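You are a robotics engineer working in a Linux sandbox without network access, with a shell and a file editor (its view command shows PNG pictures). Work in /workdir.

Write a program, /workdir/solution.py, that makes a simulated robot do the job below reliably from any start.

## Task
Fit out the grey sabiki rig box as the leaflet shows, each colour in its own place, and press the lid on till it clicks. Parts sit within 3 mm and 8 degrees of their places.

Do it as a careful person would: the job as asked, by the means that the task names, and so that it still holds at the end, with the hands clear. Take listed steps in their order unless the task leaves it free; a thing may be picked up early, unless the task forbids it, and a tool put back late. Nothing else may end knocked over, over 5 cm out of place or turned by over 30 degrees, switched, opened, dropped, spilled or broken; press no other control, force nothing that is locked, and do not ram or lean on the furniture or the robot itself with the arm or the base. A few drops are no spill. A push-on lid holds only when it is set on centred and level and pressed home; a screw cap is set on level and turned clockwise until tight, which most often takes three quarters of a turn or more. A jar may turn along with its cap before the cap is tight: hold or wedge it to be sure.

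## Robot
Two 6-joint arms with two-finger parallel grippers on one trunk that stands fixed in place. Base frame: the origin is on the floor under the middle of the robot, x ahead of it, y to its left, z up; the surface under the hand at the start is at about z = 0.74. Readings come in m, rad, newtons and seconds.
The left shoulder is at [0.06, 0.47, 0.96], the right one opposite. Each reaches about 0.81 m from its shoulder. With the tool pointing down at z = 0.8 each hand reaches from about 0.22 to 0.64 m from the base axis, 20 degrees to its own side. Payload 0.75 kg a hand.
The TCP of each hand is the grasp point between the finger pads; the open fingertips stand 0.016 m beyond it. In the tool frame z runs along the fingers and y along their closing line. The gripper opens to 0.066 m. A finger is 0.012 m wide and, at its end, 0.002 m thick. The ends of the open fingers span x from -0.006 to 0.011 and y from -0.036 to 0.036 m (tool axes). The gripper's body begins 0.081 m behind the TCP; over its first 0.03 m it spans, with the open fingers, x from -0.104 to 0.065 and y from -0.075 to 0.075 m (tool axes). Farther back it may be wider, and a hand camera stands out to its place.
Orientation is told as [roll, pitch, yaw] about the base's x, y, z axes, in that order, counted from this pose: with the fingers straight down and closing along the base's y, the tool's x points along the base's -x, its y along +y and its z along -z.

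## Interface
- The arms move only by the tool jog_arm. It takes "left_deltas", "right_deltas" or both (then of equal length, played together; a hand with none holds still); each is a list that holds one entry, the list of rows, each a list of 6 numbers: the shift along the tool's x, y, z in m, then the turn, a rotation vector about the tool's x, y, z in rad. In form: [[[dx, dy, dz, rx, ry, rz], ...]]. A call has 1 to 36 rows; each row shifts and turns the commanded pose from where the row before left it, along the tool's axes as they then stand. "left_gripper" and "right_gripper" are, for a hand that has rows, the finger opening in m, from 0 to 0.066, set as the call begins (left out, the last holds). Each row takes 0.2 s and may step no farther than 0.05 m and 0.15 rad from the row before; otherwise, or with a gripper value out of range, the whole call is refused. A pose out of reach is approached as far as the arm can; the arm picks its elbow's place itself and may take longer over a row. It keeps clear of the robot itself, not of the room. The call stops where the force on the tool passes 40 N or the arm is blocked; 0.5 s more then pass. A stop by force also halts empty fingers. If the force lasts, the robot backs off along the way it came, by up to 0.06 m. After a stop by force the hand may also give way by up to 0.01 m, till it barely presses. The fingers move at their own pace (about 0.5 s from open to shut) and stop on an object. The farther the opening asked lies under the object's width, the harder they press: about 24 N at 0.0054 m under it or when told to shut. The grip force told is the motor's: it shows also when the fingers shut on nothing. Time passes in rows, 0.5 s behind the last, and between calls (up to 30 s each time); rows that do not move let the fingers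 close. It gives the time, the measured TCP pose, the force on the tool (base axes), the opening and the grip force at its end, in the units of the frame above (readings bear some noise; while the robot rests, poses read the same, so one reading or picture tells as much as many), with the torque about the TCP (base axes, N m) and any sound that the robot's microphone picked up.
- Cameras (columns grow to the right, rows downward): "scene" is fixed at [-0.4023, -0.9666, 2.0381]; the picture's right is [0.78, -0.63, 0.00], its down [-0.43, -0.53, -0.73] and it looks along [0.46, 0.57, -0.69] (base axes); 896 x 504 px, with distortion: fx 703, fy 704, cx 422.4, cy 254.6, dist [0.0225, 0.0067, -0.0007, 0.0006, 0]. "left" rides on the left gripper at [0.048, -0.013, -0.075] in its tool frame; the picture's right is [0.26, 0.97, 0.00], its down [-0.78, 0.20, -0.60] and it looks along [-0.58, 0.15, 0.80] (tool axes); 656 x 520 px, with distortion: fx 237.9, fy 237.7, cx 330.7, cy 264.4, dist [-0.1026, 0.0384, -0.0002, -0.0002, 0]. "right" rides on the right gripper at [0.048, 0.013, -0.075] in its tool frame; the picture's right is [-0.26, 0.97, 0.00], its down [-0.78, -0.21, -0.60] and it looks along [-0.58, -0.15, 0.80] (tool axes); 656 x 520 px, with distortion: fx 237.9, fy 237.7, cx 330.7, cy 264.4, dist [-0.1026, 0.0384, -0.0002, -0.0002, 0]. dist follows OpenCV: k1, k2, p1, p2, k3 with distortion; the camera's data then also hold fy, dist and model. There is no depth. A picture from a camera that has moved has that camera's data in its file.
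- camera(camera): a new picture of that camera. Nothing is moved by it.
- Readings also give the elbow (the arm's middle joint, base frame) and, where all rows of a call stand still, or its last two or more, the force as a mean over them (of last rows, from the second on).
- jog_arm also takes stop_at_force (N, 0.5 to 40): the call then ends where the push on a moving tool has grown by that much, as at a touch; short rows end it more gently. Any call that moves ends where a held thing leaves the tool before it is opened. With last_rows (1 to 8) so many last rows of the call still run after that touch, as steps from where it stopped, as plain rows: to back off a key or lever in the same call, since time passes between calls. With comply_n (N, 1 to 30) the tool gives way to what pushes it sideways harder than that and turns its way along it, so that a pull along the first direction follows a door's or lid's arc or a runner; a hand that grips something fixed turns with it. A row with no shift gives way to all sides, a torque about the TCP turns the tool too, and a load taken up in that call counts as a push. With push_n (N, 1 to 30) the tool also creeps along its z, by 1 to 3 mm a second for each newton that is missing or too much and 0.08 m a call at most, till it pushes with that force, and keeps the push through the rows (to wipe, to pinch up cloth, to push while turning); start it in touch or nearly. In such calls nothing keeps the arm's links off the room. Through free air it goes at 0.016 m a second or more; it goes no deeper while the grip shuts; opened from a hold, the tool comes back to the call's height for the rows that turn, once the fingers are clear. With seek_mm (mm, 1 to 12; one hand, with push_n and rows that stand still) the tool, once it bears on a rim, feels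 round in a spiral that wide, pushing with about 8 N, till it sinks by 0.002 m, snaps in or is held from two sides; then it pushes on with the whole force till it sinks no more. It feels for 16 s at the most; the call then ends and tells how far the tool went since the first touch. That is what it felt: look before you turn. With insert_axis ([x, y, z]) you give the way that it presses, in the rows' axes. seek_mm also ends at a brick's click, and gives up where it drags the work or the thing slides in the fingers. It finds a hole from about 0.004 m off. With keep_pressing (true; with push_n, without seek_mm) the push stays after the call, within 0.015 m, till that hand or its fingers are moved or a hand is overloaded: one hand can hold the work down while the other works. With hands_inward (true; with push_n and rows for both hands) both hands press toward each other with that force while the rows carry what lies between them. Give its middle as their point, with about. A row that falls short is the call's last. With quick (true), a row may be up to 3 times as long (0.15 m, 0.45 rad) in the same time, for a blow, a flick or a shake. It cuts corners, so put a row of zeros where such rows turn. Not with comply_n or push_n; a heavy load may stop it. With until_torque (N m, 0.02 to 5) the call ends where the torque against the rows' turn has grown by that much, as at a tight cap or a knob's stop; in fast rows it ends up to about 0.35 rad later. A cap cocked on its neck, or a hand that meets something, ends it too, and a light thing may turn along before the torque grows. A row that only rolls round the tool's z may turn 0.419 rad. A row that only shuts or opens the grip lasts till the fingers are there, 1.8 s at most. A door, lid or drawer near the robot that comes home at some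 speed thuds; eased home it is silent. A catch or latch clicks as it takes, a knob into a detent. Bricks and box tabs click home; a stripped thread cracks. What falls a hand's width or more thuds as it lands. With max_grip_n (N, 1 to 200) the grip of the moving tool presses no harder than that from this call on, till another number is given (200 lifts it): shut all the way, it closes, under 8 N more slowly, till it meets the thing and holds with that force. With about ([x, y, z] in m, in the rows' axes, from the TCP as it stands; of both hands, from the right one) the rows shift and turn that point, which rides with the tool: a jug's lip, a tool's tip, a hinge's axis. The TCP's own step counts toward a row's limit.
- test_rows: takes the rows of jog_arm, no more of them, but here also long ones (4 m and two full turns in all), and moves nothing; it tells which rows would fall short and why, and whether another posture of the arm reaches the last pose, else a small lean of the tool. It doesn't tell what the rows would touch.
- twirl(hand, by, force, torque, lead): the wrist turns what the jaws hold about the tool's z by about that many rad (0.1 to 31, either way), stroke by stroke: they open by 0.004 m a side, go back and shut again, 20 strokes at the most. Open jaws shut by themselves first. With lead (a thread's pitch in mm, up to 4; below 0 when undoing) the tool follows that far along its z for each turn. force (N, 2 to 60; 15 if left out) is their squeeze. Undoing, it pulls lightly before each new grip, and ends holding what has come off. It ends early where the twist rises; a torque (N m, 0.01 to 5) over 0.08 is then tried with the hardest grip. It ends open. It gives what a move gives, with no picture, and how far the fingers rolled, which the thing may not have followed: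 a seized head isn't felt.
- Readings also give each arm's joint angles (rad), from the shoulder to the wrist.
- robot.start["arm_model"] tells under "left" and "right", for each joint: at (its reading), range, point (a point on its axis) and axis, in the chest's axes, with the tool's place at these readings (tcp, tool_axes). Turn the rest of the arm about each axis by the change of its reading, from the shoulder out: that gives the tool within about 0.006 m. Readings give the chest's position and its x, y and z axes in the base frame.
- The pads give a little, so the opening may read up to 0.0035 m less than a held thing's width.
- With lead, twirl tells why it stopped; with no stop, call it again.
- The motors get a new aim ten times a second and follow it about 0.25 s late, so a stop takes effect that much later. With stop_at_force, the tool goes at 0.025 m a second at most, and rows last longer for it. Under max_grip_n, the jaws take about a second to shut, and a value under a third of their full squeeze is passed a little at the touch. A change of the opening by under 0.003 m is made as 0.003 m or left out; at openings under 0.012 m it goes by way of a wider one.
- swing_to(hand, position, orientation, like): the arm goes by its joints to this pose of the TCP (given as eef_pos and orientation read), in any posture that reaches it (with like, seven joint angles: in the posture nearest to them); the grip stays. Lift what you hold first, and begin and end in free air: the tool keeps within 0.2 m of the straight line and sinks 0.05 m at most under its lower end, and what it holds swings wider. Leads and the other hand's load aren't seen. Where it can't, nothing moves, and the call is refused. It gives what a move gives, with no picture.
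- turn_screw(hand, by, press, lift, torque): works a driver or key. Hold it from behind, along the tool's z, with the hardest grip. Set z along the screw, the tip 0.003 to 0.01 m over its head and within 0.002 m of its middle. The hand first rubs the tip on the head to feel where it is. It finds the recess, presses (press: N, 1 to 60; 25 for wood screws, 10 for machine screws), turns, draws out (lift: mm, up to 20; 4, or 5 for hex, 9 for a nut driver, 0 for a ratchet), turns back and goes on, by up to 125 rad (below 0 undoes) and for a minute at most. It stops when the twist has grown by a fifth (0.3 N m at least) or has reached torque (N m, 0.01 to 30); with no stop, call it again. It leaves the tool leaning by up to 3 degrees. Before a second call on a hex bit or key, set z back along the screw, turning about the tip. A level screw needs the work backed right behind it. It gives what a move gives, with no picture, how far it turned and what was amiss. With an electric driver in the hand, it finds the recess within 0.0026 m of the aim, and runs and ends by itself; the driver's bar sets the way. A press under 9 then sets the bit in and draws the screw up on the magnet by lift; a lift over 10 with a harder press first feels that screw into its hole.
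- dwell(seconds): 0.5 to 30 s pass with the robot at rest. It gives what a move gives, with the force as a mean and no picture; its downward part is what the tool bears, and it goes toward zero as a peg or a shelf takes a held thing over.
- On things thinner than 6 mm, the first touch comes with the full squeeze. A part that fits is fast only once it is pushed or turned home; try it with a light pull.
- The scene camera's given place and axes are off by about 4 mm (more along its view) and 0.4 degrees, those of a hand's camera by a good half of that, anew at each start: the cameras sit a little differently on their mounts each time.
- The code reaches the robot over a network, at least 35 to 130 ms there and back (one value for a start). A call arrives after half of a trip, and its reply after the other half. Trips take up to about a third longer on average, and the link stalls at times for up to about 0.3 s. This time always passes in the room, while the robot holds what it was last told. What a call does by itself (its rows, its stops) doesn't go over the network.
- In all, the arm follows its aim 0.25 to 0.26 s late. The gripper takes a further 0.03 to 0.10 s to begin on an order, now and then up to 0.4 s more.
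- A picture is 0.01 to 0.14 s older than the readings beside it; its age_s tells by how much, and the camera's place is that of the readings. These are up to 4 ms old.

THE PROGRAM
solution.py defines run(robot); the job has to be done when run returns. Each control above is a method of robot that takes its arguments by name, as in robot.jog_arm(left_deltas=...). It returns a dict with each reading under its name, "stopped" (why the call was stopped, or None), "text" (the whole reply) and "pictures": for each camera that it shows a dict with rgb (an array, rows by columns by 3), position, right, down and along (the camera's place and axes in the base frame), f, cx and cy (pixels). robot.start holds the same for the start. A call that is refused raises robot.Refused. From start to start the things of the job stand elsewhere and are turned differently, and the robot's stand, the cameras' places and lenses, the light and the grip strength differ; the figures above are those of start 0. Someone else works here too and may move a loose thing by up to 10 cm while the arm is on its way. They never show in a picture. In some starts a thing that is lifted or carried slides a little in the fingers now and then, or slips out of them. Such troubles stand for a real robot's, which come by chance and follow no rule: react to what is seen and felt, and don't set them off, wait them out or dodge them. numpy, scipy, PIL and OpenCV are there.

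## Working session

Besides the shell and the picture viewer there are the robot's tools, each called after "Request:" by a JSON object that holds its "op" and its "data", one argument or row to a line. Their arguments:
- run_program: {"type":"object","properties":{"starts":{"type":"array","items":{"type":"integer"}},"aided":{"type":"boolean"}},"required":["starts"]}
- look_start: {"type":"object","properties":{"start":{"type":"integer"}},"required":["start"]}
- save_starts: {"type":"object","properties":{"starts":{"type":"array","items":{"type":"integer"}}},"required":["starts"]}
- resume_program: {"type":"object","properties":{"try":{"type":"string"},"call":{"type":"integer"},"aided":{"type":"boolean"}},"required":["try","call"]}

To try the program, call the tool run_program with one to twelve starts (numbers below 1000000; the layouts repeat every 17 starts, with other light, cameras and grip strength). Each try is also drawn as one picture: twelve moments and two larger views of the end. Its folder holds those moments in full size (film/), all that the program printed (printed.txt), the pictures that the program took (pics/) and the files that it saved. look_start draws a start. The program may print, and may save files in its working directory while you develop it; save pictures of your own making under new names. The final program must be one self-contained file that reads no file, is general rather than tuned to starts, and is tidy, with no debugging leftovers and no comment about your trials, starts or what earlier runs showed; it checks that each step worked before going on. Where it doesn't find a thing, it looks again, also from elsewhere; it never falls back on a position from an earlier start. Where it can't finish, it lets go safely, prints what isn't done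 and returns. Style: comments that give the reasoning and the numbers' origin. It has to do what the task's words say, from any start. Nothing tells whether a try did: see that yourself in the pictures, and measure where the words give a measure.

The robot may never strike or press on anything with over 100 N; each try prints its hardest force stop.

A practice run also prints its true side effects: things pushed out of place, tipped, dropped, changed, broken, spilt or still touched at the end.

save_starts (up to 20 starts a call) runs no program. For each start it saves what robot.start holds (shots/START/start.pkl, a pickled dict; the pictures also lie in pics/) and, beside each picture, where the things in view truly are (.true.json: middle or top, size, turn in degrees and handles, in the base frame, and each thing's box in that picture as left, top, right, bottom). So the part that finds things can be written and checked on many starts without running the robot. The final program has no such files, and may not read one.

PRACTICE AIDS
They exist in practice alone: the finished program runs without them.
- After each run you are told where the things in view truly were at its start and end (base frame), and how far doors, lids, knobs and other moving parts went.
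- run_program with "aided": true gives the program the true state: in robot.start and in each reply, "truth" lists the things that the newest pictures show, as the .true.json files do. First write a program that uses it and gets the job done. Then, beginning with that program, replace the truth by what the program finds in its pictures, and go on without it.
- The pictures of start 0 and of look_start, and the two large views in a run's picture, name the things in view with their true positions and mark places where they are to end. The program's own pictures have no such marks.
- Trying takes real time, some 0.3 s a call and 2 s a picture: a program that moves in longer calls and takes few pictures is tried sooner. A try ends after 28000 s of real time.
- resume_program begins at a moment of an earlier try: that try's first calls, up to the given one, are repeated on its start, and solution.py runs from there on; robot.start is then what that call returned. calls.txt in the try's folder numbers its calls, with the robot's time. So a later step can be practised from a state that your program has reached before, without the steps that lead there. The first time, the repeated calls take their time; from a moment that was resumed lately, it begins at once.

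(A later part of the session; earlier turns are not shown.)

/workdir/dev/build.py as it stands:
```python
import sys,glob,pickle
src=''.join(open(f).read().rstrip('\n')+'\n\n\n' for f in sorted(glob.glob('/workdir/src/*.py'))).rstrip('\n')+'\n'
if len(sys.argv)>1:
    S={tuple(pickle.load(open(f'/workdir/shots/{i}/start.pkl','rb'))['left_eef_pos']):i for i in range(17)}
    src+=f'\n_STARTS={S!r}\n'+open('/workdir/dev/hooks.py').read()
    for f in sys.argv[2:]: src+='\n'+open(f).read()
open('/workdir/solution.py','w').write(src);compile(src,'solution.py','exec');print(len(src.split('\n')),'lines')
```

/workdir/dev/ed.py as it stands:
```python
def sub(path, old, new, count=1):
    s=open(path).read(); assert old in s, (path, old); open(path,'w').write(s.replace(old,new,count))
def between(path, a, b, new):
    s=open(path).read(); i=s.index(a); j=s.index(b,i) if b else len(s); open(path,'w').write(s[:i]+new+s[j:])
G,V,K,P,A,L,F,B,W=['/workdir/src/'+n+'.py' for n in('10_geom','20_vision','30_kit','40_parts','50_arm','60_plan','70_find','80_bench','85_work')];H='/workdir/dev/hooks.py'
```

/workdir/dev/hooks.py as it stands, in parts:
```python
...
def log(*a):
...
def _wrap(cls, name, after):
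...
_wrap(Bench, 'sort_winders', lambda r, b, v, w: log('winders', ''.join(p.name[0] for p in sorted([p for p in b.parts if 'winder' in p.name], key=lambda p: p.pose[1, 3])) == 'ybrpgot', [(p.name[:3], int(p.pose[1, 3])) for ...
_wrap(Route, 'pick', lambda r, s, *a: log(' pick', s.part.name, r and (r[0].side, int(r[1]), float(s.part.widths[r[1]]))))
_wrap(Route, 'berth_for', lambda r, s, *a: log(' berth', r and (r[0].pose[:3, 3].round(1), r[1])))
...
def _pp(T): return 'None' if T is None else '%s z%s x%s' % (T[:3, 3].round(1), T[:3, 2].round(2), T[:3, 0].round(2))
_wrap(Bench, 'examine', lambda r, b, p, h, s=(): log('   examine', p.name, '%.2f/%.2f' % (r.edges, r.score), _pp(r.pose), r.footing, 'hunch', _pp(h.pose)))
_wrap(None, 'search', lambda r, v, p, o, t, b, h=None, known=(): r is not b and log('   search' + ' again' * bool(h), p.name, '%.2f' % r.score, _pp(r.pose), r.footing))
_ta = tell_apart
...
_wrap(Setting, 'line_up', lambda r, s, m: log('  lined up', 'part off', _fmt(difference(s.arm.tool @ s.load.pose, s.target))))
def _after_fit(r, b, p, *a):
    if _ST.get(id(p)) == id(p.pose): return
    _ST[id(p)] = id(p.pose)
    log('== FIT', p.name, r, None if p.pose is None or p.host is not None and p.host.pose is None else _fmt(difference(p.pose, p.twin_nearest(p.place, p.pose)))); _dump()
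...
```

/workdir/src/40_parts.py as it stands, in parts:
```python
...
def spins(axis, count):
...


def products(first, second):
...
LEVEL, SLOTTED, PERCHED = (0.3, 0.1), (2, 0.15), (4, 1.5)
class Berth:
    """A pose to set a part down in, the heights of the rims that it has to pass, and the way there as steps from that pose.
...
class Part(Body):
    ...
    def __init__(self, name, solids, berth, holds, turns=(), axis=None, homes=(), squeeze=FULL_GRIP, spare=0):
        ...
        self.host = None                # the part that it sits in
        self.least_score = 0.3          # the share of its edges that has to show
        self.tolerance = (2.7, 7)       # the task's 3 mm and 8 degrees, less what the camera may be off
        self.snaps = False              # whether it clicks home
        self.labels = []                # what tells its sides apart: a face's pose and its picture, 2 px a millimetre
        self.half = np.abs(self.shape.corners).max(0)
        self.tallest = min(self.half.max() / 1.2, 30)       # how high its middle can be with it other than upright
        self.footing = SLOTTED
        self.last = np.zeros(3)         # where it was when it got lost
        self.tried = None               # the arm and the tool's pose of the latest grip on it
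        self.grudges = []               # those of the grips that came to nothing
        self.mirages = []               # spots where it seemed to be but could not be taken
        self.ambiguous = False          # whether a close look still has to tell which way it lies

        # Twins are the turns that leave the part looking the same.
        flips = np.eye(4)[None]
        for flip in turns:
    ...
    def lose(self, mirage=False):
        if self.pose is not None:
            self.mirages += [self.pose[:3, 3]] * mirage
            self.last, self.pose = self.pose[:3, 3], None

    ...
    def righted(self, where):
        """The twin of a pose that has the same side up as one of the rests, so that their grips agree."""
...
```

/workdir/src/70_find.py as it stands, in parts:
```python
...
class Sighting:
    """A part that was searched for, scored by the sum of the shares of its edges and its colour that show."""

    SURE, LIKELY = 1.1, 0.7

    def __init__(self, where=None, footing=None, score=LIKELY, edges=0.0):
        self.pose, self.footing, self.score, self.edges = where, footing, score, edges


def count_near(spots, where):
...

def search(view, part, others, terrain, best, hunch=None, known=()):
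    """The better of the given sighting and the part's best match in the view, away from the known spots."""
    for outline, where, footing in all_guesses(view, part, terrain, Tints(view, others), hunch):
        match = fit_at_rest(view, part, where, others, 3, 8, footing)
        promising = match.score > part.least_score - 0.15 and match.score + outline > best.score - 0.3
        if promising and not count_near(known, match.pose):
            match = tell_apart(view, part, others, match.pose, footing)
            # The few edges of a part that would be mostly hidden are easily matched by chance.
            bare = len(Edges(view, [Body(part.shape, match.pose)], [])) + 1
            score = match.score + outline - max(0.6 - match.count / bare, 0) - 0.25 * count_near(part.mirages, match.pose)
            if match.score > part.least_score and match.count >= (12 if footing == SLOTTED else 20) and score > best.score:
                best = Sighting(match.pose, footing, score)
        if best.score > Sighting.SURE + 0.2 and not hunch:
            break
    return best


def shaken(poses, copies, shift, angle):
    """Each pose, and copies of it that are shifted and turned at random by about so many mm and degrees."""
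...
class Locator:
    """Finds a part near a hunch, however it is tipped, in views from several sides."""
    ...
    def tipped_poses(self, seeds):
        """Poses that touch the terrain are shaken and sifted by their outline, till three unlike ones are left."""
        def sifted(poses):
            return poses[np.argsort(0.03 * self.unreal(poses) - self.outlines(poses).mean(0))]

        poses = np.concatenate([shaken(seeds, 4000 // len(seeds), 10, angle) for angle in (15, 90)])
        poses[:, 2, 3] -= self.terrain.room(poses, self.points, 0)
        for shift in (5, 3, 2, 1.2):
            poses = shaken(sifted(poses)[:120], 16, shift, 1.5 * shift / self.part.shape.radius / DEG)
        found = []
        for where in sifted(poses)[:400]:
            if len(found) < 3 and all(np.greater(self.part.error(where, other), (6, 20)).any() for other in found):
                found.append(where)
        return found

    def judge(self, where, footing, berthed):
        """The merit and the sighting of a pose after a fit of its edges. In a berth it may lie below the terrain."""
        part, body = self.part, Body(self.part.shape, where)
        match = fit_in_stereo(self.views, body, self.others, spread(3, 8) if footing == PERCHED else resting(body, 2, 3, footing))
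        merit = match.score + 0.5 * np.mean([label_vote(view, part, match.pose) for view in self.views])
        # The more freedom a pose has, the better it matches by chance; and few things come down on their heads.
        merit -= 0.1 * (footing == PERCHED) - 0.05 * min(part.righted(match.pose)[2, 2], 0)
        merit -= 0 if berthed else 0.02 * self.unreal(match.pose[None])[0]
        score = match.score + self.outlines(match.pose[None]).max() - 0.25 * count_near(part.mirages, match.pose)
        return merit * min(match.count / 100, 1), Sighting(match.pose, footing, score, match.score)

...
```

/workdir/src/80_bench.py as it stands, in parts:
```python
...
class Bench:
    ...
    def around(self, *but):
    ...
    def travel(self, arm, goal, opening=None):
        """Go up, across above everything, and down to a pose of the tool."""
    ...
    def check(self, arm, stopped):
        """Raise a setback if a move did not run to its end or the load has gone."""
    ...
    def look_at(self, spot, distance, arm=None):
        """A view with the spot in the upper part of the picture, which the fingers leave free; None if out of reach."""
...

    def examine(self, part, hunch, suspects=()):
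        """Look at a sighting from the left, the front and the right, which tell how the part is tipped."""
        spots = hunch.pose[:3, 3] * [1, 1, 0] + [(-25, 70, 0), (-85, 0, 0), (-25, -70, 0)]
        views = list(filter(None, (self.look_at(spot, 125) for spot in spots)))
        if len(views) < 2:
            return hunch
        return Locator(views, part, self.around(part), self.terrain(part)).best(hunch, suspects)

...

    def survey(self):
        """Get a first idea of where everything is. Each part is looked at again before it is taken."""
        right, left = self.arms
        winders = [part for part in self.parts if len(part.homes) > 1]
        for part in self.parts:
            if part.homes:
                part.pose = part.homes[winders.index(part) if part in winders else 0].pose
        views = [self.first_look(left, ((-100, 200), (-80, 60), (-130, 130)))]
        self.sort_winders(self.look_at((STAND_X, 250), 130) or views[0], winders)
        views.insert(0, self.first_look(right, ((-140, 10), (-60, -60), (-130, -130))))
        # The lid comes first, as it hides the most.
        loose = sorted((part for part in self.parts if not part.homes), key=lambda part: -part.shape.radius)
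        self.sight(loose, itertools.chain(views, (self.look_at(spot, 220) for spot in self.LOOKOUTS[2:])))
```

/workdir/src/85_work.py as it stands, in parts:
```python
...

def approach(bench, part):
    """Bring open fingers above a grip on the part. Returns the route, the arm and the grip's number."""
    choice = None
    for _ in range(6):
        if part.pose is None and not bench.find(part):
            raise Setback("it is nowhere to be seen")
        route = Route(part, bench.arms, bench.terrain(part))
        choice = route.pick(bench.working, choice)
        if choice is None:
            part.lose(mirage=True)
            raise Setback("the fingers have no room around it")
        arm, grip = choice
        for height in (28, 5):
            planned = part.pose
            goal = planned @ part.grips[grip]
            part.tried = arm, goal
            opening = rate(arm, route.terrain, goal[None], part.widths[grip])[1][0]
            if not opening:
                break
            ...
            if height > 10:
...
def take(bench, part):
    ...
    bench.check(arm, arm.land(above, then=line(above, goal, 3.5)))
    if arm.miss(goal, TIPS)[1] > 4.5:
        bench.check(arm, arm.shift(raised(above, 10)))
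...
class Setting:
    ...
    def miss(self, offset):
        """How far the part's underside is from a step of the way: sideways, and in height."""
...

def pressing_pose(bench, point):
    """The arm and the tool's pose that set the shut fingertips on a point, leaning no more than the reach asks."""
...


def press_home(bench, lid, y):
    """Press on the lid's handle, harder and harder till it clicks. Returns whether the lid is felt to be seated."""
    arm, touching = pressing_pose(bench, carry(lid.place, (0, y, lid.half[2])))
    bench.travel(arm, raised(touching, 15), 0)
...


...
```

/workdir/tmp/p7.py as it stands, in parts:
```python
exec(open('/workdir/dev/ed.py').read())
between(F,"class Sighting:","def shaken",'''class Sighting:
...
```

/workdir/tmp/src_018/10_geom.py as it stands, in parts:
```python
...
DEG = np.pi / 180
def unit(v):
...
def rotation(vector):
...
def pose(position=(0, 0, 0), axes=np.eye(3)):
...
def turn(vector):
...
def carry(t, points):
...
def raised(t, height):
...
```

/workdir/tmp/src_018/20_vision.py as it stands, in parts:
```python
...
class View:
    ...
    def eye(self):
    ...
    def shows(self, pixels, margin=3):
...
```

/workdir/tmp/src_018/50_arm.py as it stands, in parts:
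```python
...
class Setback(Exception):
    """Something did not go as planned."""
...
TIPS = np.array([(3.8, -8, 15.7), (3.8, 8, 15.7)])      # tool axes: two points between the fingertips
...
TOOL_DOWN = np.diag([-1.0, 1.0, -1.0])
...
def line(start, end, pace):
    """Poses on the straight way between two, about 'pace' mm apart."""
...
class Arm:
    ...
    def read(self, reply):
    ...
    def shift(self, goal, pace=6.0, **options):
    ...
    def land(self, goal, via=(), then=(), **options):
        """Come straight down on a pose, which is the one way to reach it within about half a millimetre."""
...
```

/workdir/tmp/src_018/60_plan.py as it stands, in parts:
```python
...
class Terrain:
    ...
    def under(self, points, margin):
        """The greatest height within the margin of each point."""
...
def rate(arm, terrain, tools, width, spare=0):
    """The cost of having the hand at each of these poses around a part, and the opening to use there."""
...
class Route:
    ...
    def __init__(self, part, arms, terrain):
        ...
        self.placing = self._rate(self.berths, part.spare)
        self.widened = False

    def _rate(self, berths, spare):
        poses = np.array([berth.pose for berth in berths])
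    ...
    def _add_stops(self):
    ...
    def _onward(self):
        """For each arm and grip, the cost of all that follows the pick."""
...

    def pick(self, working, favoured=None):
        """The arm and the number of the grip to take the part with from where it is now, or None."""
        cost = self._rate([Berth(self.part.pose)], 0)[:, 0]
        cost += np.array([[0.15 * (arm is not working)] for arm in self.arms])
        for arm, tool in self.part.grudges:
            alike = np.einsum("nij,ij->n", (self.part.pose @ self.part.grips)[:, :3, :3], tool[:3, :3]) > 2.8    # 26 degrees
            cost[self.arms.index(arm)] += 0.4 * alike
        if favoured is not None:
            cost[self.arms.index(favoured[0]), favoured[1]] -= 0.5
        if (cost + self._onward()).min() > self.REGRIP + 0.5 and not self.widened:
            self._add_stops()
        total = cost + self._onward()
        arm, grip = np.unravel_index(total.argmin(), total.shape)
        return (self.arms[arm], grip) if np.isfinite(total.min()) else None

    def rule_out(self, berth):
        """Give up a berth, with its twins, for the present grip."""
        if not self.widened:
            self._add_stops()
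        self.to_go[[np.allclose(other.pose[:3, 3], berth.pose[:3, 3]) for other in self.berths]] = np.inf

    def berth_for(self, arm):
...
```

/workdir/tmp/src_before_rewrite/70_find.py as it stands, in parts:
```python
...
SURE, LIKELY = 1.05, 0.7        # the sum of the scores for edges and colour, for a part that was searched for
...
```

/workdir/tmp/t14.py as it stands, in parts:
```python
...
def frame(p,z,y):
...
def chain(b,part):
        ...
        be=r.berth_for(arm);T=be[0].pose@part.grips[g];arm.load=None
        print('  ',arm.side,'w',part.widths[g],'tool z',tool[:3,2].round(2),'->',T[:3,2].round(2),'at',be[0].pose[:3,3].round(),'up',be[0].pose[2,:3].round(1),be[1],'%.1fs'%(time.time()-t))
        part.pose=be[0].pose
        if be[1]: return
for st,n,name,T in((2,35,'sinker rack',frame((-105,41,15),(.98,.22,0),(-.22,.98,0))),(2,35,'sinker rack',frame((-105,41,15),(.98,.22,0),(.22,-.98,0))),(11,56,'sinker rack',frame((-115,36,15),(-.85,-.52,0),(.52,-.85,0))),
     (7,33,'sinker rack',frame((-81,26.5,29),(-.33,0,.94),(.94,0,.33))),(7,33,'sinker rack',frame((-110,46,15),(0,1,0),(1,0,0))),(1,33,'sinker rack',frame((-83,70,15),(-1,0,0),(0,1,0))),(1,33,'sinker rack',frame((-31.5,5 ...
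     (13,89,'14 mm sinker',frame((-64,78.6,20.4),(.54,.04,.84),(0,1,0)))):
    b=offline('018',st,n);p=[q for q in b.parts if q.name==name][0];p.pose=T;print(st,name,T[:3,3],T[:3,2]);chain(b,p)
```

```bash
cd /workdir && cat > tmp/p8.py <<'EOF'
exec(open('/workdir/dev/ed.py').read())
between(L,"    def pick(self","    def rule_out",'''    def pick(self, working, favoured=None):
        """The arm and the number of the grip to take the part with from where it is now, or None."""
        bias = np.zeros((len(self.arms), len(self.part.grips)))
        bias += [[0.15 * (arm is not working)] for arm in self.arms]
        for arm, tool in self.part.grudges:
            alike = np.einsum("nij,ij->n", (self.part.pose @ self.part.grips)[:, :3, :3], tool[:3, :3]) > 2.8    # 26 degrees
            bias[self.arms.index(arm)] += 0.4 * alike
        if favoured is not None:
            bias[self.arms.index(favoured[0]), favoured[1]] -= 0.5
        # Where nothing else will do, the fingertips may come to rest on something a little short of the grip.
        for self.short in (0, 3):
            cost = self._rate([Berth(self.part.pose)], self.short)[:, 0] + bias
            if (cost + self._onward()).min() > self.REGRIP + 0.5 and not self.widened:
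                self._add_stops()
            total = cost + self._onward()
            if np.isfinite(total.min()):
                arm, grip = np.unravel_index(total.argmin(), total.shape)
                return self.arms[arm], grip
        return None

''')
sub(L,"""        self.widened = False

""","""        self.widened = False        # whether stops on the way have been taken into account
        self.short = 0              # mm by which the fingers may fall short of the picked grip

""")
sub(W,"opening = rate(arm, route.terrain, goal[None], part.widths[grip])[1][0]","opening = rate(arm, route.terrain, goal[None], part.widths[grip], route.short)[1][0]")
sub(W,"    if arm.miss(goal, TIPS)[1] > 4.5:","    if arm.miss(goal, TIPS)[1] > 4.5 + route.short / 2:")
sub(W,"""        if choice is None:
            part.lose(mirage=True)
""","""        if choice is None:
            dislodge(bench, part)
""")
s=open(W).read();i=s.index("def pressing_pose");j=s.index("def press_home");s=s[:i]+s[j:];open(W,'w').write(s)
sub(W,"def approach(",'''def poking_pose(bench, point, *but):
    """The arm and the tool's pose that set the shut fingertips on a point, leaning no more than the reach asks."""
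    tools = products(spins(Z, 24), np.array([turn(lean * DEG * Y) for lean in range(-50, 51, 5)])) @ pose(axes=TOOL_DOWN)
    lower_edge = np.where(tools[:, 2, :1] > 0, (-1.2, 0, 15.7), (8.8, 0, 15.7))
    tools[:, :3, 3] = point - np.einsum("nij,nj->ni", tools[:, :3, :3], lower_edge)
    costs = np.array([rate(arm, bench.terrain(*but), pose(8 * Z) @ tools, 0)[0] + 0.15 * (arm is not bench.working)
                      for arm in bench.arms])
    if not np.isfinite(costs.min()):
        raise Setback("it is out of reach")
    side, number = np.unravel_index(costs.argmin(), costs.shape)
    return bench.arms[side], tools[number]


def dislodge(bench, part):
    """Rake the top of a part that cannot be gripped with the shut fingertips: first the way that would right it."""
    points, terrain = carry(part.pose, part.shape.points), bench.terrain(part)
    top = points[points[:, 2] > points[:, 2].max() - 10]
    righting = unit(-part.pose[:3, 2] * [1, 1, 0] - 0.1 * X)
    tries = count_near(part.mirages, part.pose)
    try:
        for angle in np.roll((0, 180, 90, -90), -tries):
            way = rotation(angle * DEG * Z) @ righting
            start, end = (top.mean(0) + far * way for far in (((top - top.mean(0)) @ way).min() - 14, 16))
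            start[2] = end[2] = max(top[:, 2].min(), terrain.under(np.linspace(start, end, 20), 10).max() + 4)
            if start[2] < top[:, 2].max() - 3:
                arm, tool = poking_pose(bench, start, part)
                bench.travel(arm, raised(tool, 25), 0)
                bench.check(arm, arm.land(tool, then=line(tool, pose(end - start) @ tool, 2.5), stop_at_force=25))
                bench.check(arm, arm.shift(raised(arm.tool, 35)))
                return
    finally:
        part.lose(mirage=True)


def approach(''')
sub(W,"arm, touching = pressing_pose(","arm, touching = poking_pose(")
sub(F,"return merit * min(match.count / 100, 1), Sighting(match.pose, footing, score, match.score)","where = part.righted(match.pose) if footing == PERCHED else match.pose\n        return merit * min(match.count / 100, 1), Sighting(where, footing, score, match.score)")
sub(P,"self.last = np.zeros(3)         # where it was when it got lost","self.last = np.eye(4)           # where it was when it got lost")
sub(P,"self.last, self.pose = self.pose[:3, 3], None","self.last, self.pose = self.pose, None")
between(B,"    def examine(self","    def survey",'''    def views_around(self, where):
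        """Close views of a spot from the left, the front and the right."""
        spots = where[:3, 3] * [1, 1, 0] + [(-25, 70, 0), (-85, 0, 0), (-25, -70, 0)]
        return list(filter(None, (self.look_at(spot, 125) for spot in spots)))

    def examine(self, part, hunch, suspects=(), views=None):
        """The sighting that views from several sides make of a hunch."""
        views = views or self.views_around(hunch.pose)
        if len(views) < 2:
            return hunch
        return Locator(views, part, self.around(part), self.terrain(part)).best(hunch, suspects)

    def find(self, part, view=None):
        """Look for a part around where it last was, then all over the table. Returns whether it shows."""
        def hunches():
            views = self.views_around(part.last)
            near = Sighting(score=Sighting.FAINT)
            for each in filter(None, [view] + views):
                near = search(each, part, self.around(), self.terrain(), near)
            if near.pose is not None:
                yield near, views if np.linalg.norm((near.pose - part.last)[:2, 3]) < 25 else None
            yield Sighting(part.last, PERCHED, 0), views        # too far tipped, maybe, for the search to know it
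            for spot in sorted(self.LOOKOUTS, key=lambda spot: np.linalg.norm(spot - part.last[:2, 3])):
                wide = self.look_at(spot, 220)
                far = wide and search(wide, part, self.around(), self.terrain(), Sighting(score=Sighting.FAINT), known=examined)
                if far and far.pose is not None:
                    yield far, None

        part.lose()
        best, examined = Sighting(), []
        for hunch, views in hunches():
            found = self.examine(part, hunch, views=views)
            examined.append(hunch.pose[:3, 3])
            if found.score > best.score and found.edges > part.least_score:
                best = found
            if best.score > Sighting.SURE - 0.1:        # a match in three views is worth more than in one
                break
        part.pose, part.footing, part.ambiguous = best.pose, best.footing, False
        return part.pose is not None

''')
sub(F,"SURE, LIKELY = 1.1, 0.7","SURE, LIKELY, FAINT = 1.1, 0.7, 0.6")
sub(F,"""            if match.score > part.least_score and match.count >= (12 if footing == SLOTTED else 20) and score > best.score:
                best = Sighting(match.pose, footing, score)""","""            if match.score > least and match.count >= (12 if footing == SLOTTED else 20) and score > best.score:
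                best = Sighting(match.pose, footing, score, match.score)""")
sub(F,"promising = match.score > part.least_score - 0.15 and","promising = match.score > least - 0.15 and")
sub(F,'''def search(view, part, others, terrain, best, hunch=None, known=()):
    """The better of the given sighting and the part's best match in the view, away from the known spots."""
''','''def search(view, part, others, terrain, best, hunch=None, known=None):
    """The better of the given sighting and the part's best match in the view.

    With a list of known spots, any other that is worth a closer look will do, though few of the edges match.
    """
    least = part.least_score if known is None else 0.2
''')
sub(F,"not count_near(known, match.pose)","not count_near(known or (), match.pose)")
sub(B,"near = search(each, part, self.around(), self.terrain(), near)","near = search(each, part, self.around(), self.terrain(), near, known=examined)")
sub(F,"""        poses = np.concatenate([shaken(seeds, 4000 // len(seeds), 10, angle) for angle in (15, 90)])
""","""        poses = np.concatenate([shaken(seeds, 4000 // len(seeds), *sizes) for sizes in ((10, 15), (10, 90), (25, 40))])
""")
sub(H,"lambda r, b, p, h, s=(): log(","lambda r, b, p, h, s=(), views=None: log(")
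sub(H,"known=(): r","known=None: r")
sub(H,"def _after_fit","_wrap(None, 'dislodge', lambda r, b, p: log('  DISLODGED', p.name))\ndef _after_fit")
sub(H,"float(s.part.widths[r[1]]))))","float(s.part.widths[r[1]]), s.short)))")
EOF
python3 tmp/p8.py; grep -n "\.last" src/*.py | cut -c1-140; python3 - <<'EOF'
s=open('/workdir/tmp/t14.py').read();i=s.index("for st,n,name,T in");j=s.index("    b=offline")
s=s[:i]+"""for st,n,name,T in((7,37,'sinker rack',frame((-29.7,57.4,21),(-.25,0,.97),(0,1,0))),(12,37,'sinker rack',frame((-28.2,57.2,27.2),(.8,.04,.6),(-.09,1,0))),
  (6,115,'14 mm sinker',frame((-159,51,7),(.13,-.99,0),(0,0,1))),(15,104,'12 mm sinker',frame((-112,160,6),(-.92,-.38,0),(0,0,1))),(15,104,'10 mm sinker',frame((-112,160,5),(-.92,-.38,0),(0,0,1))),(15,104,'10 mm sinker',frame((-100,100,5),(1,0,0),(0,0,1))),(15,104,'10 mm sinker',frame((-60,80,5),(0,1,0),(0,0,1))),
  (15,104,'12 mm sinker',frame((20,60,10),(1,0,0),(0,0,1))),(15,104,'12 mm sinker',frame((20,60,26),(0,1,0),(0,0,1))),(15,104,'12 mm sinker',frame((20,60,25.5),(0,0,1),(0,1,0))),
  (1,274,'snap carton',frame((-31.8,-96.7,34.3),(-.52,-.59,.62),np.cross((-.52,-.59,.62),(.85,-.25,.46))))):
"""+s[j:].replace("'018'","'019'")
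open('/workdir/tmp/t14.py','w').write(s.replace("part.widths[g],'tool z'","part.widths[g],r.short,'tool z'"))
EOF
python3 tmp/t14.py | cut -c1-130
```

```text
src/40_parts.py:72:        self.last = np.eye(4)           # where it was when it got lost
src/40_parts.py:100:            self.last, self.pose = self.pose, None
src/80_bench.py:252:            views = self.views_around(part.last)
src/80_bench.py:257:                yield near, views if np.linalg.norm((near.pose - part.last)[:2, 3]) < 25 else None
src/80_bench.py:258:            yield Sighting(part.last, PERCHED, 0), views        # too far tipped, maybe, for the search to know it
src/80_bench.py:259:            for spot in sorted(self.LOOKOUTS, key=lambda spot: np.linalg.norm(spot - part.last[:2, 3])):
src/85_work.py:302:        lost_at = part.last
src/85_work.py:310:            setbacks += 1 + (part.pose is None and part.last is lost_at)      # a vain search of the whole table counts d
7 sinker rack [-29.7  57.4  21. ] [-0.25  0.    0.97]
   left w 29.8 3 tool z [ 0.25  0.   -0.97] -> [ 0.  0. -1.] at [-32.  58.  19.] up [0. 0. 1.] True 6.3s
12 sinker rack [-28.2  57.2  27.2] [0.8  0.04 0.6 ]
   no pick
6 14 mm sinker [-159.   51.    7.] [ 0.13 -0.99  0.  ]
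   right w 14.0 3 tool z [-0.07  0.5  -0.87] -> [ 0.61  0.61 -0.5 ] at [-124.   67.   22.] up [0. 0. 1.] False 3.3s
   left w 14.0 0 tool z [ 0.  0. -1.] -> [ 0.01 -0.01 -1.  ] at [-32.  48.  34.] up [ 0. -0.  1.] True 0.3s
15 12 mm sinker [-112.  160.    6.] [-0.92 -0.38  0.  ]
   left w 12.0 3 tool z [ 0.56  0.23 -0.79] -> [ 0.77 -0.21 -0.61] at [-32.  70.  33.] up [-0. -0.  1.] True 3.4s
15 10 mm sinker [-112.  160.    5.] [-0.92 -0.38  0.  ]
   left w 10.0 3 tool z [ 0.56  0.23 -0.79] -> [ 0.77  0.2  -0.61] at [-32.  92.  33.] up [-0. -0.  1.] True 3.4s
15 10 mm sinker [-100.  100.    5.] [1. 0. 0.]
   left w 10.0 3 tool z [-0.5   0.   -0.87] -> [ 0.84  0.22 -0.5 ] at [-32.  92.  33.] up [-0. -0.  1.] True 3.9s
15 10 mm sinker [-60.  80.   5.] [0. 1. 0.]
   no pick
15 12 mm sinker [20. 60. 10.] [1. 0. 0.]
   no pick
15 12 mm sinker [20. 60. 26.] [0. 1. 0.]
   left w 12.0 0 tool z [-0.21 -0.61 -0.77] -> [ 0.69 -0.4  -0.61] at [-155.  310.   24.] up [0. 0. 1.] False 2.8s
   left w 12.0 0 tool z [ 0.  0. -1.] -> [ 0.   -0.01 -1.  ] at [-32.  70.  33.] up [ 0. -0.  1.] True 0.2s
15 12 mm sinker [20.  60.  25.5] [0. 0. 1.]
   left w 12.0 0 tool z [ 0.07 -0.11 -0.99] -> [ 0.07 -0.12 -0.99] at [-32.  70.  33.] up [ 0. -0.  1.] True 0.3s
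1 snap carton [-31.8 -96.7  34.3] [-0.52 -0.59  0.62]
   no pick
```

```bash
cd /workdir && wc -l src/*.py && python3 dev/build.py dev && (time python3 dev/fake.py 5) 2>&1 | tail -8; grep -c Traceback tmp/fake/log.txt
```

```text
   196 src/10_geom.py
   275 src/20_vision.py
    62 src/30_kit.py
   286 src/40_parts.py
   320 src/50_arm.py
   236 src/60_plan.py
   279 src/70_find.py
   289 src/80_bench.py
   385 src/85_work.py
  2328 total
2470 lines
Not done: the lid's click

real	3m8.744s
user	2m33.886s
sys	0m38.698s
0
```

```bash
cd /workdir && cat src/85_work.py
```

```text
# ------------------------------------------------------------------ taking

def in_place(part):
    if part.pose is None or part.host is not None and part.host.pose is None:
        return False
    return np.less(part.error(part.pose, part.place), part.tolerance).all()


def clear_of(terrain, tool, opening, height):
    """The tool's pose raised till the fingers stand this high over all that is near them."""
    return raised(tool, max(height - terrain.room(tool[None], finger_points(opening, 0), 5)[0], 0))


def poking_pose(bench, point, *but):
    """The arm and the tool's pose that set the shut fingertips on a point, leaning no more than the reach asks."""
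    tools = products(spins(Z, 24), np.array([turn(lean * DEG * Y) for lean in range(-50, 51, 5)])) @ pose(axes=TOOL_DOWN)
    lower_edge = np.where(tools[:, 2, :1] > 0, (-1.2, 0, 15.7), (8.8, 0, 15.7))
    tools[:, :3, 3] = point - np.einsum("nij,nj->ni", tools[:, :3, :3], lower_edge)
    costs = np.array([rate(arm, bench.terrain(*but), pose(8 * Z) @ tools, 0)[0] + 0.15 * (arm is not bench.working)
                      for arm in bench.arms])
    if not np.isfinite(costs.min()):
        raise Setback("it is out of reach")
    side, number = np.unravel_index(costs.argmin(), costs.shape)
    return bench.arms[side], tools[number]


def dislodge(bench, part):
    """Rake the top of a part that cannot be gripped with the shut fingertips: first the way that would right it."""
    points, terrain = carry(part.pose, part.shape.points), bench.terrain(part)
    top = points[points[:, 2] > points[:, 2].max() - 10]
    righting = unit(-part.pose[:3, 2] * [1, 1, 0] - 0.1 * X)
    tries = count_near(part.mirages, part.pose)
    try:
        for angle in np.roll((0, 180, 90, -90), -tries):
            way = rotation(angle * DEG * Z) @ righting
            start, end = (top.mean(0) + far * way for far in (((top - top.mean(0)) @ way).min() - 14, 16))
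            start[2] = end[2] = max(top[:, 2].min(), terrain.under(np.linspace(start, end, 20), 10).max() + 4)
            if start[2] < top[:, 2].max() - 3:
                arm, tool = poking_pose(bench, start, part)
                bench.travel(arm, raised(tool, 25), 0)
                bench.check(arm, arm.land(tool, then=line(tool, pose(end - start) @ tool, 2.5), stop_at_force=25))
                bench.check(arm, arm.shift(raised(arm.tool, 35)))
                return
    finally:
        part.lose(mirage=True)


def approach(bench, part):
    """Bring open fingers above a grip on the part. Returns the route, the arm and the grip's number."""
    choice = None
    for _ in range(6):
        if part.pose is None and not bench.find(part):
            raise Setback("it is nowhere to be seen")
        route = Route(part, bench.arms, bench.terrain(part))
        choice = route.pick(bench.working, choice)
        if choice is None:
            dislodge(bench, part)
            raise Setback("the fingers have no room around it")
        arm, grip = choice
        for height in (28, 5):
            planned = part.pose
            goal = planned @ part.grips[grip]
            part.tried = arm, goal
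            opening = rate(arm, route.terrain, goal[None], part.widths[grip], route.short)[1][0]
            if not opening:
                break
            above = clear_of(bench.terrain(), goal, opening, height)
            if height > 10:
                bench.travel(arm, above, opening)
            else:
                bench.check(arm, arm.land(above, opening=opening))
            view = bench.look(arm)
            if not bench.see(view, part, (0, 1.5, 2, part.footing), (0, 6, 10, part.footing)):
                bench.find(part, view)
                break
            if part.ambiguous:
                bench.reconsider(view, part)
            read_label(view, part)
            part.pose = part.twin_nearest(part.pose, planned)       # so that the grip keeps its number
            distance, angle = part.error(part.pose, planned)
            if distance > height / 2 or angle > height:
                break
            # Wide open fingers need no second look from close by.
            if height < 10 or opening - part.widths[grip] > 9 and distance < 2 and angle < 3:
                return route, arm, grip
    raise Setback("it is never where it was last seen")


def take(bench, part):
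    """Shut the fingers on the part and find out how it sits in them. Returns the route and the arm."""
    route, arm, grip = approach(bench, part)
    goal, width, opening = part.pose @ part.grips[grip], part.widths[grip], arm.gap
    above = clear_of(bench.terrain(), goal, opening, 5)
    bench.check(arm, arm.land(above, then=line(above, goal, 3.5)))
    if arm.miss(goal, TIPS)[1] > 4.5 + route.short / 2:
        bench.check(arm, arm.shift(raised(above, 10)))
        part.ambiguous = True
        raise Setback("a finger came down on something")
    arm.set_fingers(0, max_grip_n=part.squeeze)
    gap = arm.gap
    if not max(width - 4.5, 0.6) < gap < width + 2.5:
        arm.set_fingers(opening)
        bench.check(arm, arm.shift(raised(above, 10)))
        part.lose(mirage=gap < 0.6)
        raise Setback(f"the fingers shut to {gap:.1f} mm on {width:.1f} mm")

    # Between sides that differ by 2 mm, as the carton's do, the opening decides better than any picture.
    for alike in part.look_alikes(part.pose):
        other = width + 2 * (np.abs(goal[:3, 1] @ alike[:3, :3]) - np.abs(goal[:3, 1] @ part.pose[:3, :3])) @ part.half
        if part.axis is None and abs(other - gap) < abs(width - gap) - 1:
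            part.pose, width = alike, other
    planned = inverse(part.pose) @ goal

    # The pads centre the part and square it up; along them it stays as the picture shows it.
    bench.see(bench.look(arm), part, (0, 1, 3, (max(part.footing[0], 1), part.footing[1])))
    slid = inverse(arm.tool) @ part.pose @ planned @ pose(PAD)
    in_plane = pose(slid[:3, 3] * [1, 0, 1], rotation(rotvec(slid) * Y))
    arm.load = Load(part, in_plane @ pose(-PAD) @ inverse(planned), width, gap)
    return route, arm


# ------------------------------------------------------------------ placing

# Where the camera says a part is lined up and yet it sits on a rim, these shifts (mm) are tried in turn.
GROPING = [step()] * 3 + [step(*(1.3 * level(angle))[:2]) for angle in (0, 180, 90, 270)]


class Slid(Exception):
    """The part has moved so far in the fingers that the plan has to be made anew."""


class Setting:
    """Sets the part that an arm holds into a berth."""

    # How much better a slip has to match: more than chance can gain, or less once the part has failed to go in.
    UNLIKELY, LIKELY = 0.17, 0.08
    ASTRAY = 4.5        # mm; more than any berth's play, so the part has caught on a rim and tips in the fingers

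    def __init__(self, bench, arm, route, berth, final):
        self.bench, self.arm, self.route, self.berth = bench, arm, route, berth
        self.load, self.part, self.planned = arm.load, arm.load.part, arm.load.pose
        self.host = self.part.host if final else None
        self.final, self.spare = final, self.part.spare * final
        self.seat = inverse(self.host.pose) @ berth.pose if self.host else berth.pose

    @property
    def target(self):
        """The berth's pose; a round part keeps the spin that it has."""
        target = self.host.pose @ self.seat if self.host else self.seat
        return self.part.twin_nearest(target, self.arm.tool @ self.load.pose)

    def tool_at(self, offset):
        return nudged(self.target, offset) @ inverse(self.load.pose)

    def miss(self, offset):
        """How far the part's underside is from a step of the way: sideways, and in height."""
        corners = self.part.half * np.array(list(itertools.product((-1, 1), repeat=3)))
        underside = corners[np.argsort(corners @ self.target[2, :3])[:4]]
        return self.arm.miss(self.tool_at(offset), carry(self.load.pose, underside))

    def look(self, margin):
        view = self.bench.look(self.arm)
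        self.bench.see_load(self.arm, view, margin)
        if self.host:
            self.bench.see(view, self.host, (0, 0.5, 0.5, LEVEL))
        distance, angle = self.part.error(self.load.pose, self.planned)
        if distance > 6 or angle > 6:
            raise Slid

    def hover(self):
        """Arrive high enough that neither the arm's error nor a slip on the way makes the part touch."""
        tool = nudged(self.berth.pose, self.berth.way[0] + step(z=13)) @ inverse(self.load.pose)
        room = self.route.terrain.room(tool[None], self.arm.load_points(), 5)[0]
        self.bench.travel(self.arm, raised(tool, max(8 - room, 0)))
        self.look(self.UNLIKELY)

    def line_up(self, margin):
        """Rehearse the way down to just above the rim, so that the arm's sag there is known."""
        entry = self.berth.way[0]
        for _ in range(2):
            self.bench.check(self.arm, self.arm.land(self.tool_at(entry)))
            self.look(margin)
            sideways, height = self.miss(entry)
            if sideways < 1.5 and abs(height) < 2:
                break

    def passes(self, offset):
        """Whether the part has got down to a step of the way, if need be after a light rub on what it met."""
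        ceiling = self.berth.ceiling(offset[2]) - offset[2]
        sideways, height = self.miss(offset)
        if height > ceiling and sideways < self.ASTRAY and not self.bench.clicked(self.part):
            touching = offset + step(z=height - 2)
            ring = [self.tool_at(touching + step(*(1.6 * level(angle))[:2])) for angle in range(0, 405, 45)]
            down = line(self.tool_at(touching), self.tool_at(offset + step(z=-2.5)), 2)
            self.bench.check(self.arm, self.arm.follow(ring + down, sinking=True))
            sideways, height = self.miss(offset)
        return height <= ceiling and (sideways < self.ASTRAY or not self.berth.rims) or self.bench.clicked(self.part)

    def go_in(self, aside):
        arm = self.arm
        way = [offset + aside for offset in self.berth.way]
        tools = [self.tool_at(offset) for offset in way]
        for number in range(1, len(way)):
            path = line(tools[number - 1], tools[number], 1.3 if way[number][2] > min(self.berth.rims, default=0) - 9 else 2.5)
            if self.berth.wag and way[number][2] > 5:
                path = line(tools[number - 1], tools[number], 0.7)
                wags = self.berth.wag * DEG * np.sin(np.arange(len(path))[::-1] * np.pi / 2)
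                path = [tool @ turn(wag * Z) for tool, wag in zip(path, wags)]
            self.bench.check(arm, arm.land(tools[0], then=path) if number == 1 else arm.follow(path, sinking=True))
            if not self.passes(way[number]):
                self.bench.check(arm, arm.shift(tools[0], pace=4))
                return False
        return True

    def let_go(self):
        arm, part, bench = self.arm, self.part, self.bench
        opening = rate(arm, self.route.terrain, self.tool_at(step())[None], self.load.width, self.spare)[1][0]
        opening = max(opening, opening_for(self.load.width, 1.5))
        part.pose, part.footing = self.target, SLOTTED if self.berth.depth else LEVEL
        arm.set_fingers(opening)
        arm.load = None
        bench.check(arm, arm.shift(clear_of(bench.terrain(), arm.tool, opening, 15), pace=4))
        if self.final and not bench.clicked(part):
            confirm(bench, part, bench.look(arm))

    def carry_out(self):
        """Returns whether the part went in."""
        self.hover()
        for number, aside in enumerate(GROPING):
            if number or self.berth.wag:
                self.line_up(self.LIKELY if number else self.UNLIKELY)
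            if self.go_in(aside):
                self.let_go()
                return True
        return False


def inspect(bench, part, suspects=()):
    """Look at a part in its berth from three sides. It counts as there unless it is seen to be otherwise."""
    seat = part.pose
    found = bench.examine(part, Sighting(seat, SLOTTED), suspects)
    if found.edges < part.least_score + 0.05:
        if not bench.find(part):
            part.pose, part.footing = seat, SLOTTED
    elif part.error(found.pose, seat)[1] > 45 or found.footing == PERCHED and found.pose[2, 3] > seat[2, 3] - 1:
        part.pose, part.footing = found.pose, found.footing


def confirm(bench, part, view):
    """See that a part sits where it was felt to go and not on a rim."""
    read_label(view, part)
    expected, others = part.pose, bench.around(part)
    guesses = [(0, 1, 1.5, SLOTTED)] + [(height, 1.5, 3, PERCHED) for height in (6, 12, 18)] + [(0, 5, 10, PERCHED)]
    seated, *perched = (fit_at_rest(view, part, raised(expected, height), others, *doubts) for height, *doubts in guesses)
    part.pose = seated.pose
    if not in_place(part) or seated.score < max(0.4, max(match.score for match in perched) - 0.08):
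        part.pose = expected
        inspect(bench, part, [match.pose for match in perched])


def put_aside(bench, arm):
    """Lay the load on the bare board just as it is held."""
    part, terrain = arm.load.part, bench.terrain()
    points = np.vstack([arm.load_points(), finger_points(opening_for(arm.load.width, 7), 0), BODY_POINTS])
    tools = np.array([pose(spot_at - (arm.tool @ arm.load.pose)[:3, 3] + 100 * Z) @ arm.tool for spot_at, _ in terrain.free_spots()])
    tools[:, 2, 3] += 2 - terrain.room(tools, points, 5)
    tool = tools[(posture_cost(arm, tools).clip(0, 99) + tools[:, 2, 3] / 10).argmin()]
    bench.travel(arm, tool)
    arm.set_fingers(opening_for(arm.load.width, 7))
    part.pose, arm.load = arm.tool @ arm.load.pose, None
    bench.check(arm, arm.shift(raised(arm.tool, 50)))
    part.lose()


def empty_hands(bench):
    for arm in bench.arms:
        if arm.load:
            put_aside(bench, arm)


def put(bench, arm, route):
    """Set the load in its place, or where it can be taken with a better grip."""
    for _ in range(5):
        choice = route.berth_for(arm)
        if choice is None:
            break
        try:
            if Setting(bench, arm, route, *choice).carry_out():
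                return
            route.rule_out(choice[0])
        except Slid:
            continue
    raise Setback("it does not go in as it is held")


def fit(bench, part):
    """Bring a part to its place. Returns whether it is seen to be there."""
    setbacks = 0
    for _ in range(9):
        if in_place(part) or bench.clicked(part) or setbacks > 4:
            break
        lost_at = part.last
        try:
            empty_hands(bench)
            route, arm = take(bench, part)
            put(bench, arm, route)
        except (Setback, bench.robot.Refused) as setback:
            print(f"{part.name}: {setback}")
            part.grudges += [part.tried] if part.tried else []
            setbacks += 1 + (part.pose is None and part.last is lost_at)      # a vain search of the whole table counts double
    return in_place(part) or bench.clicked(part)


# ------------------------------------------------------------------ the job

def press_home(bench, lid, y):
    """Press on the lid's handle, harder and harder till it clicks. Returns whether the lid is felt to be seated."""
    arm, touching = poking_pose(bench, carry(lid.place, (0, y, lid.half[2])))
    bench.travel(arm, raised(touching, 15), 0)
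    bench.look(arm)
    bench.check(arm, arm.land(raised(touching, -2)))
    seated = True
    # The robot stops a push at 40 N, but only a moment later: the last step gets to about 45 N.
    for force in (10, 15, 20, 25, 30, 34, 37, 50):
        if bench.clicked(lid) or arm.bear_down(force):
            break
        # A seated lid's handle is felt up to 2 mm high; one with a side on the lip, 5 mm.
        sideways, height = arm.miss(touching, TIPS)
        seated = force > 10 or height < 3.5
        if sideways > 12 or not seated:
            break
    bench.check(arm, arm.shift(raised(touching, 25), pace=4))
    return seated


def review(bench, contents):
    """Look over the box from three sides, since a later part may have dragged an earlier one up."""
    views = list(filter(None, (bench.look_at((-35, y), 125) for y in (75, 0, -75))))
    for part in contents:
        if views and in_place(part):
            match = fit_in_stereo(views, part, bench.around(part), resting(part, 1, 2, SLOTTED))
            if match.count > 60 and match.score < 0.43:
                inspect(bench, part, [raised(part.pose, height) for height in (5, 10)])


def do_job(bench):
    """Returns the names of what is not done."""
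    bench.get_ready()
    bench.survey()
    *contents, lid = bench.parts
    for _ in range(4):
        for number, part in enumerate(contents):
            if not fit(bench, part):
                return [part.name for part in bench.parts[number:] if not in_place(part)]
        review(bench, contents)
        if not all(map(in_place, contents)):
            continue
        for arm in bench.arms:
            arm.clicked = False
        if fit(bench, lid):
            # In the middle, and if need be toward each end.
            seated = all(bench.clicked(lid) or press_home(bench, lid, y) for y in (0, 25, -25))
            if bench.clicked(lid):
                return []
            if seated:      # it may hold without having been heard, and would then lift the box
                return ["the lid's click"]
            take(bench, lid)
        empty_hands(bench)      # off with the lid, for another look at what is under it
    return [part.name for part in bench.parts if not in_place(part)]


def run(robot):
    bench = Bench(robot)
    try:
        undone = do_job(bench)
        print("Not done: " + ", ".join(undone) if undone else "The box is fitted out and shut.")
    except (Setback, robot.Refused) as setback:
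        print(f"Not done: {setback}")
    for _ in range(3):
        try:
            empty_hands(bench)
            bench.park()
            return
        except (Setback, robot.Refused) as setback:
            print(f"The hands are not clear yet: {setback}")
```

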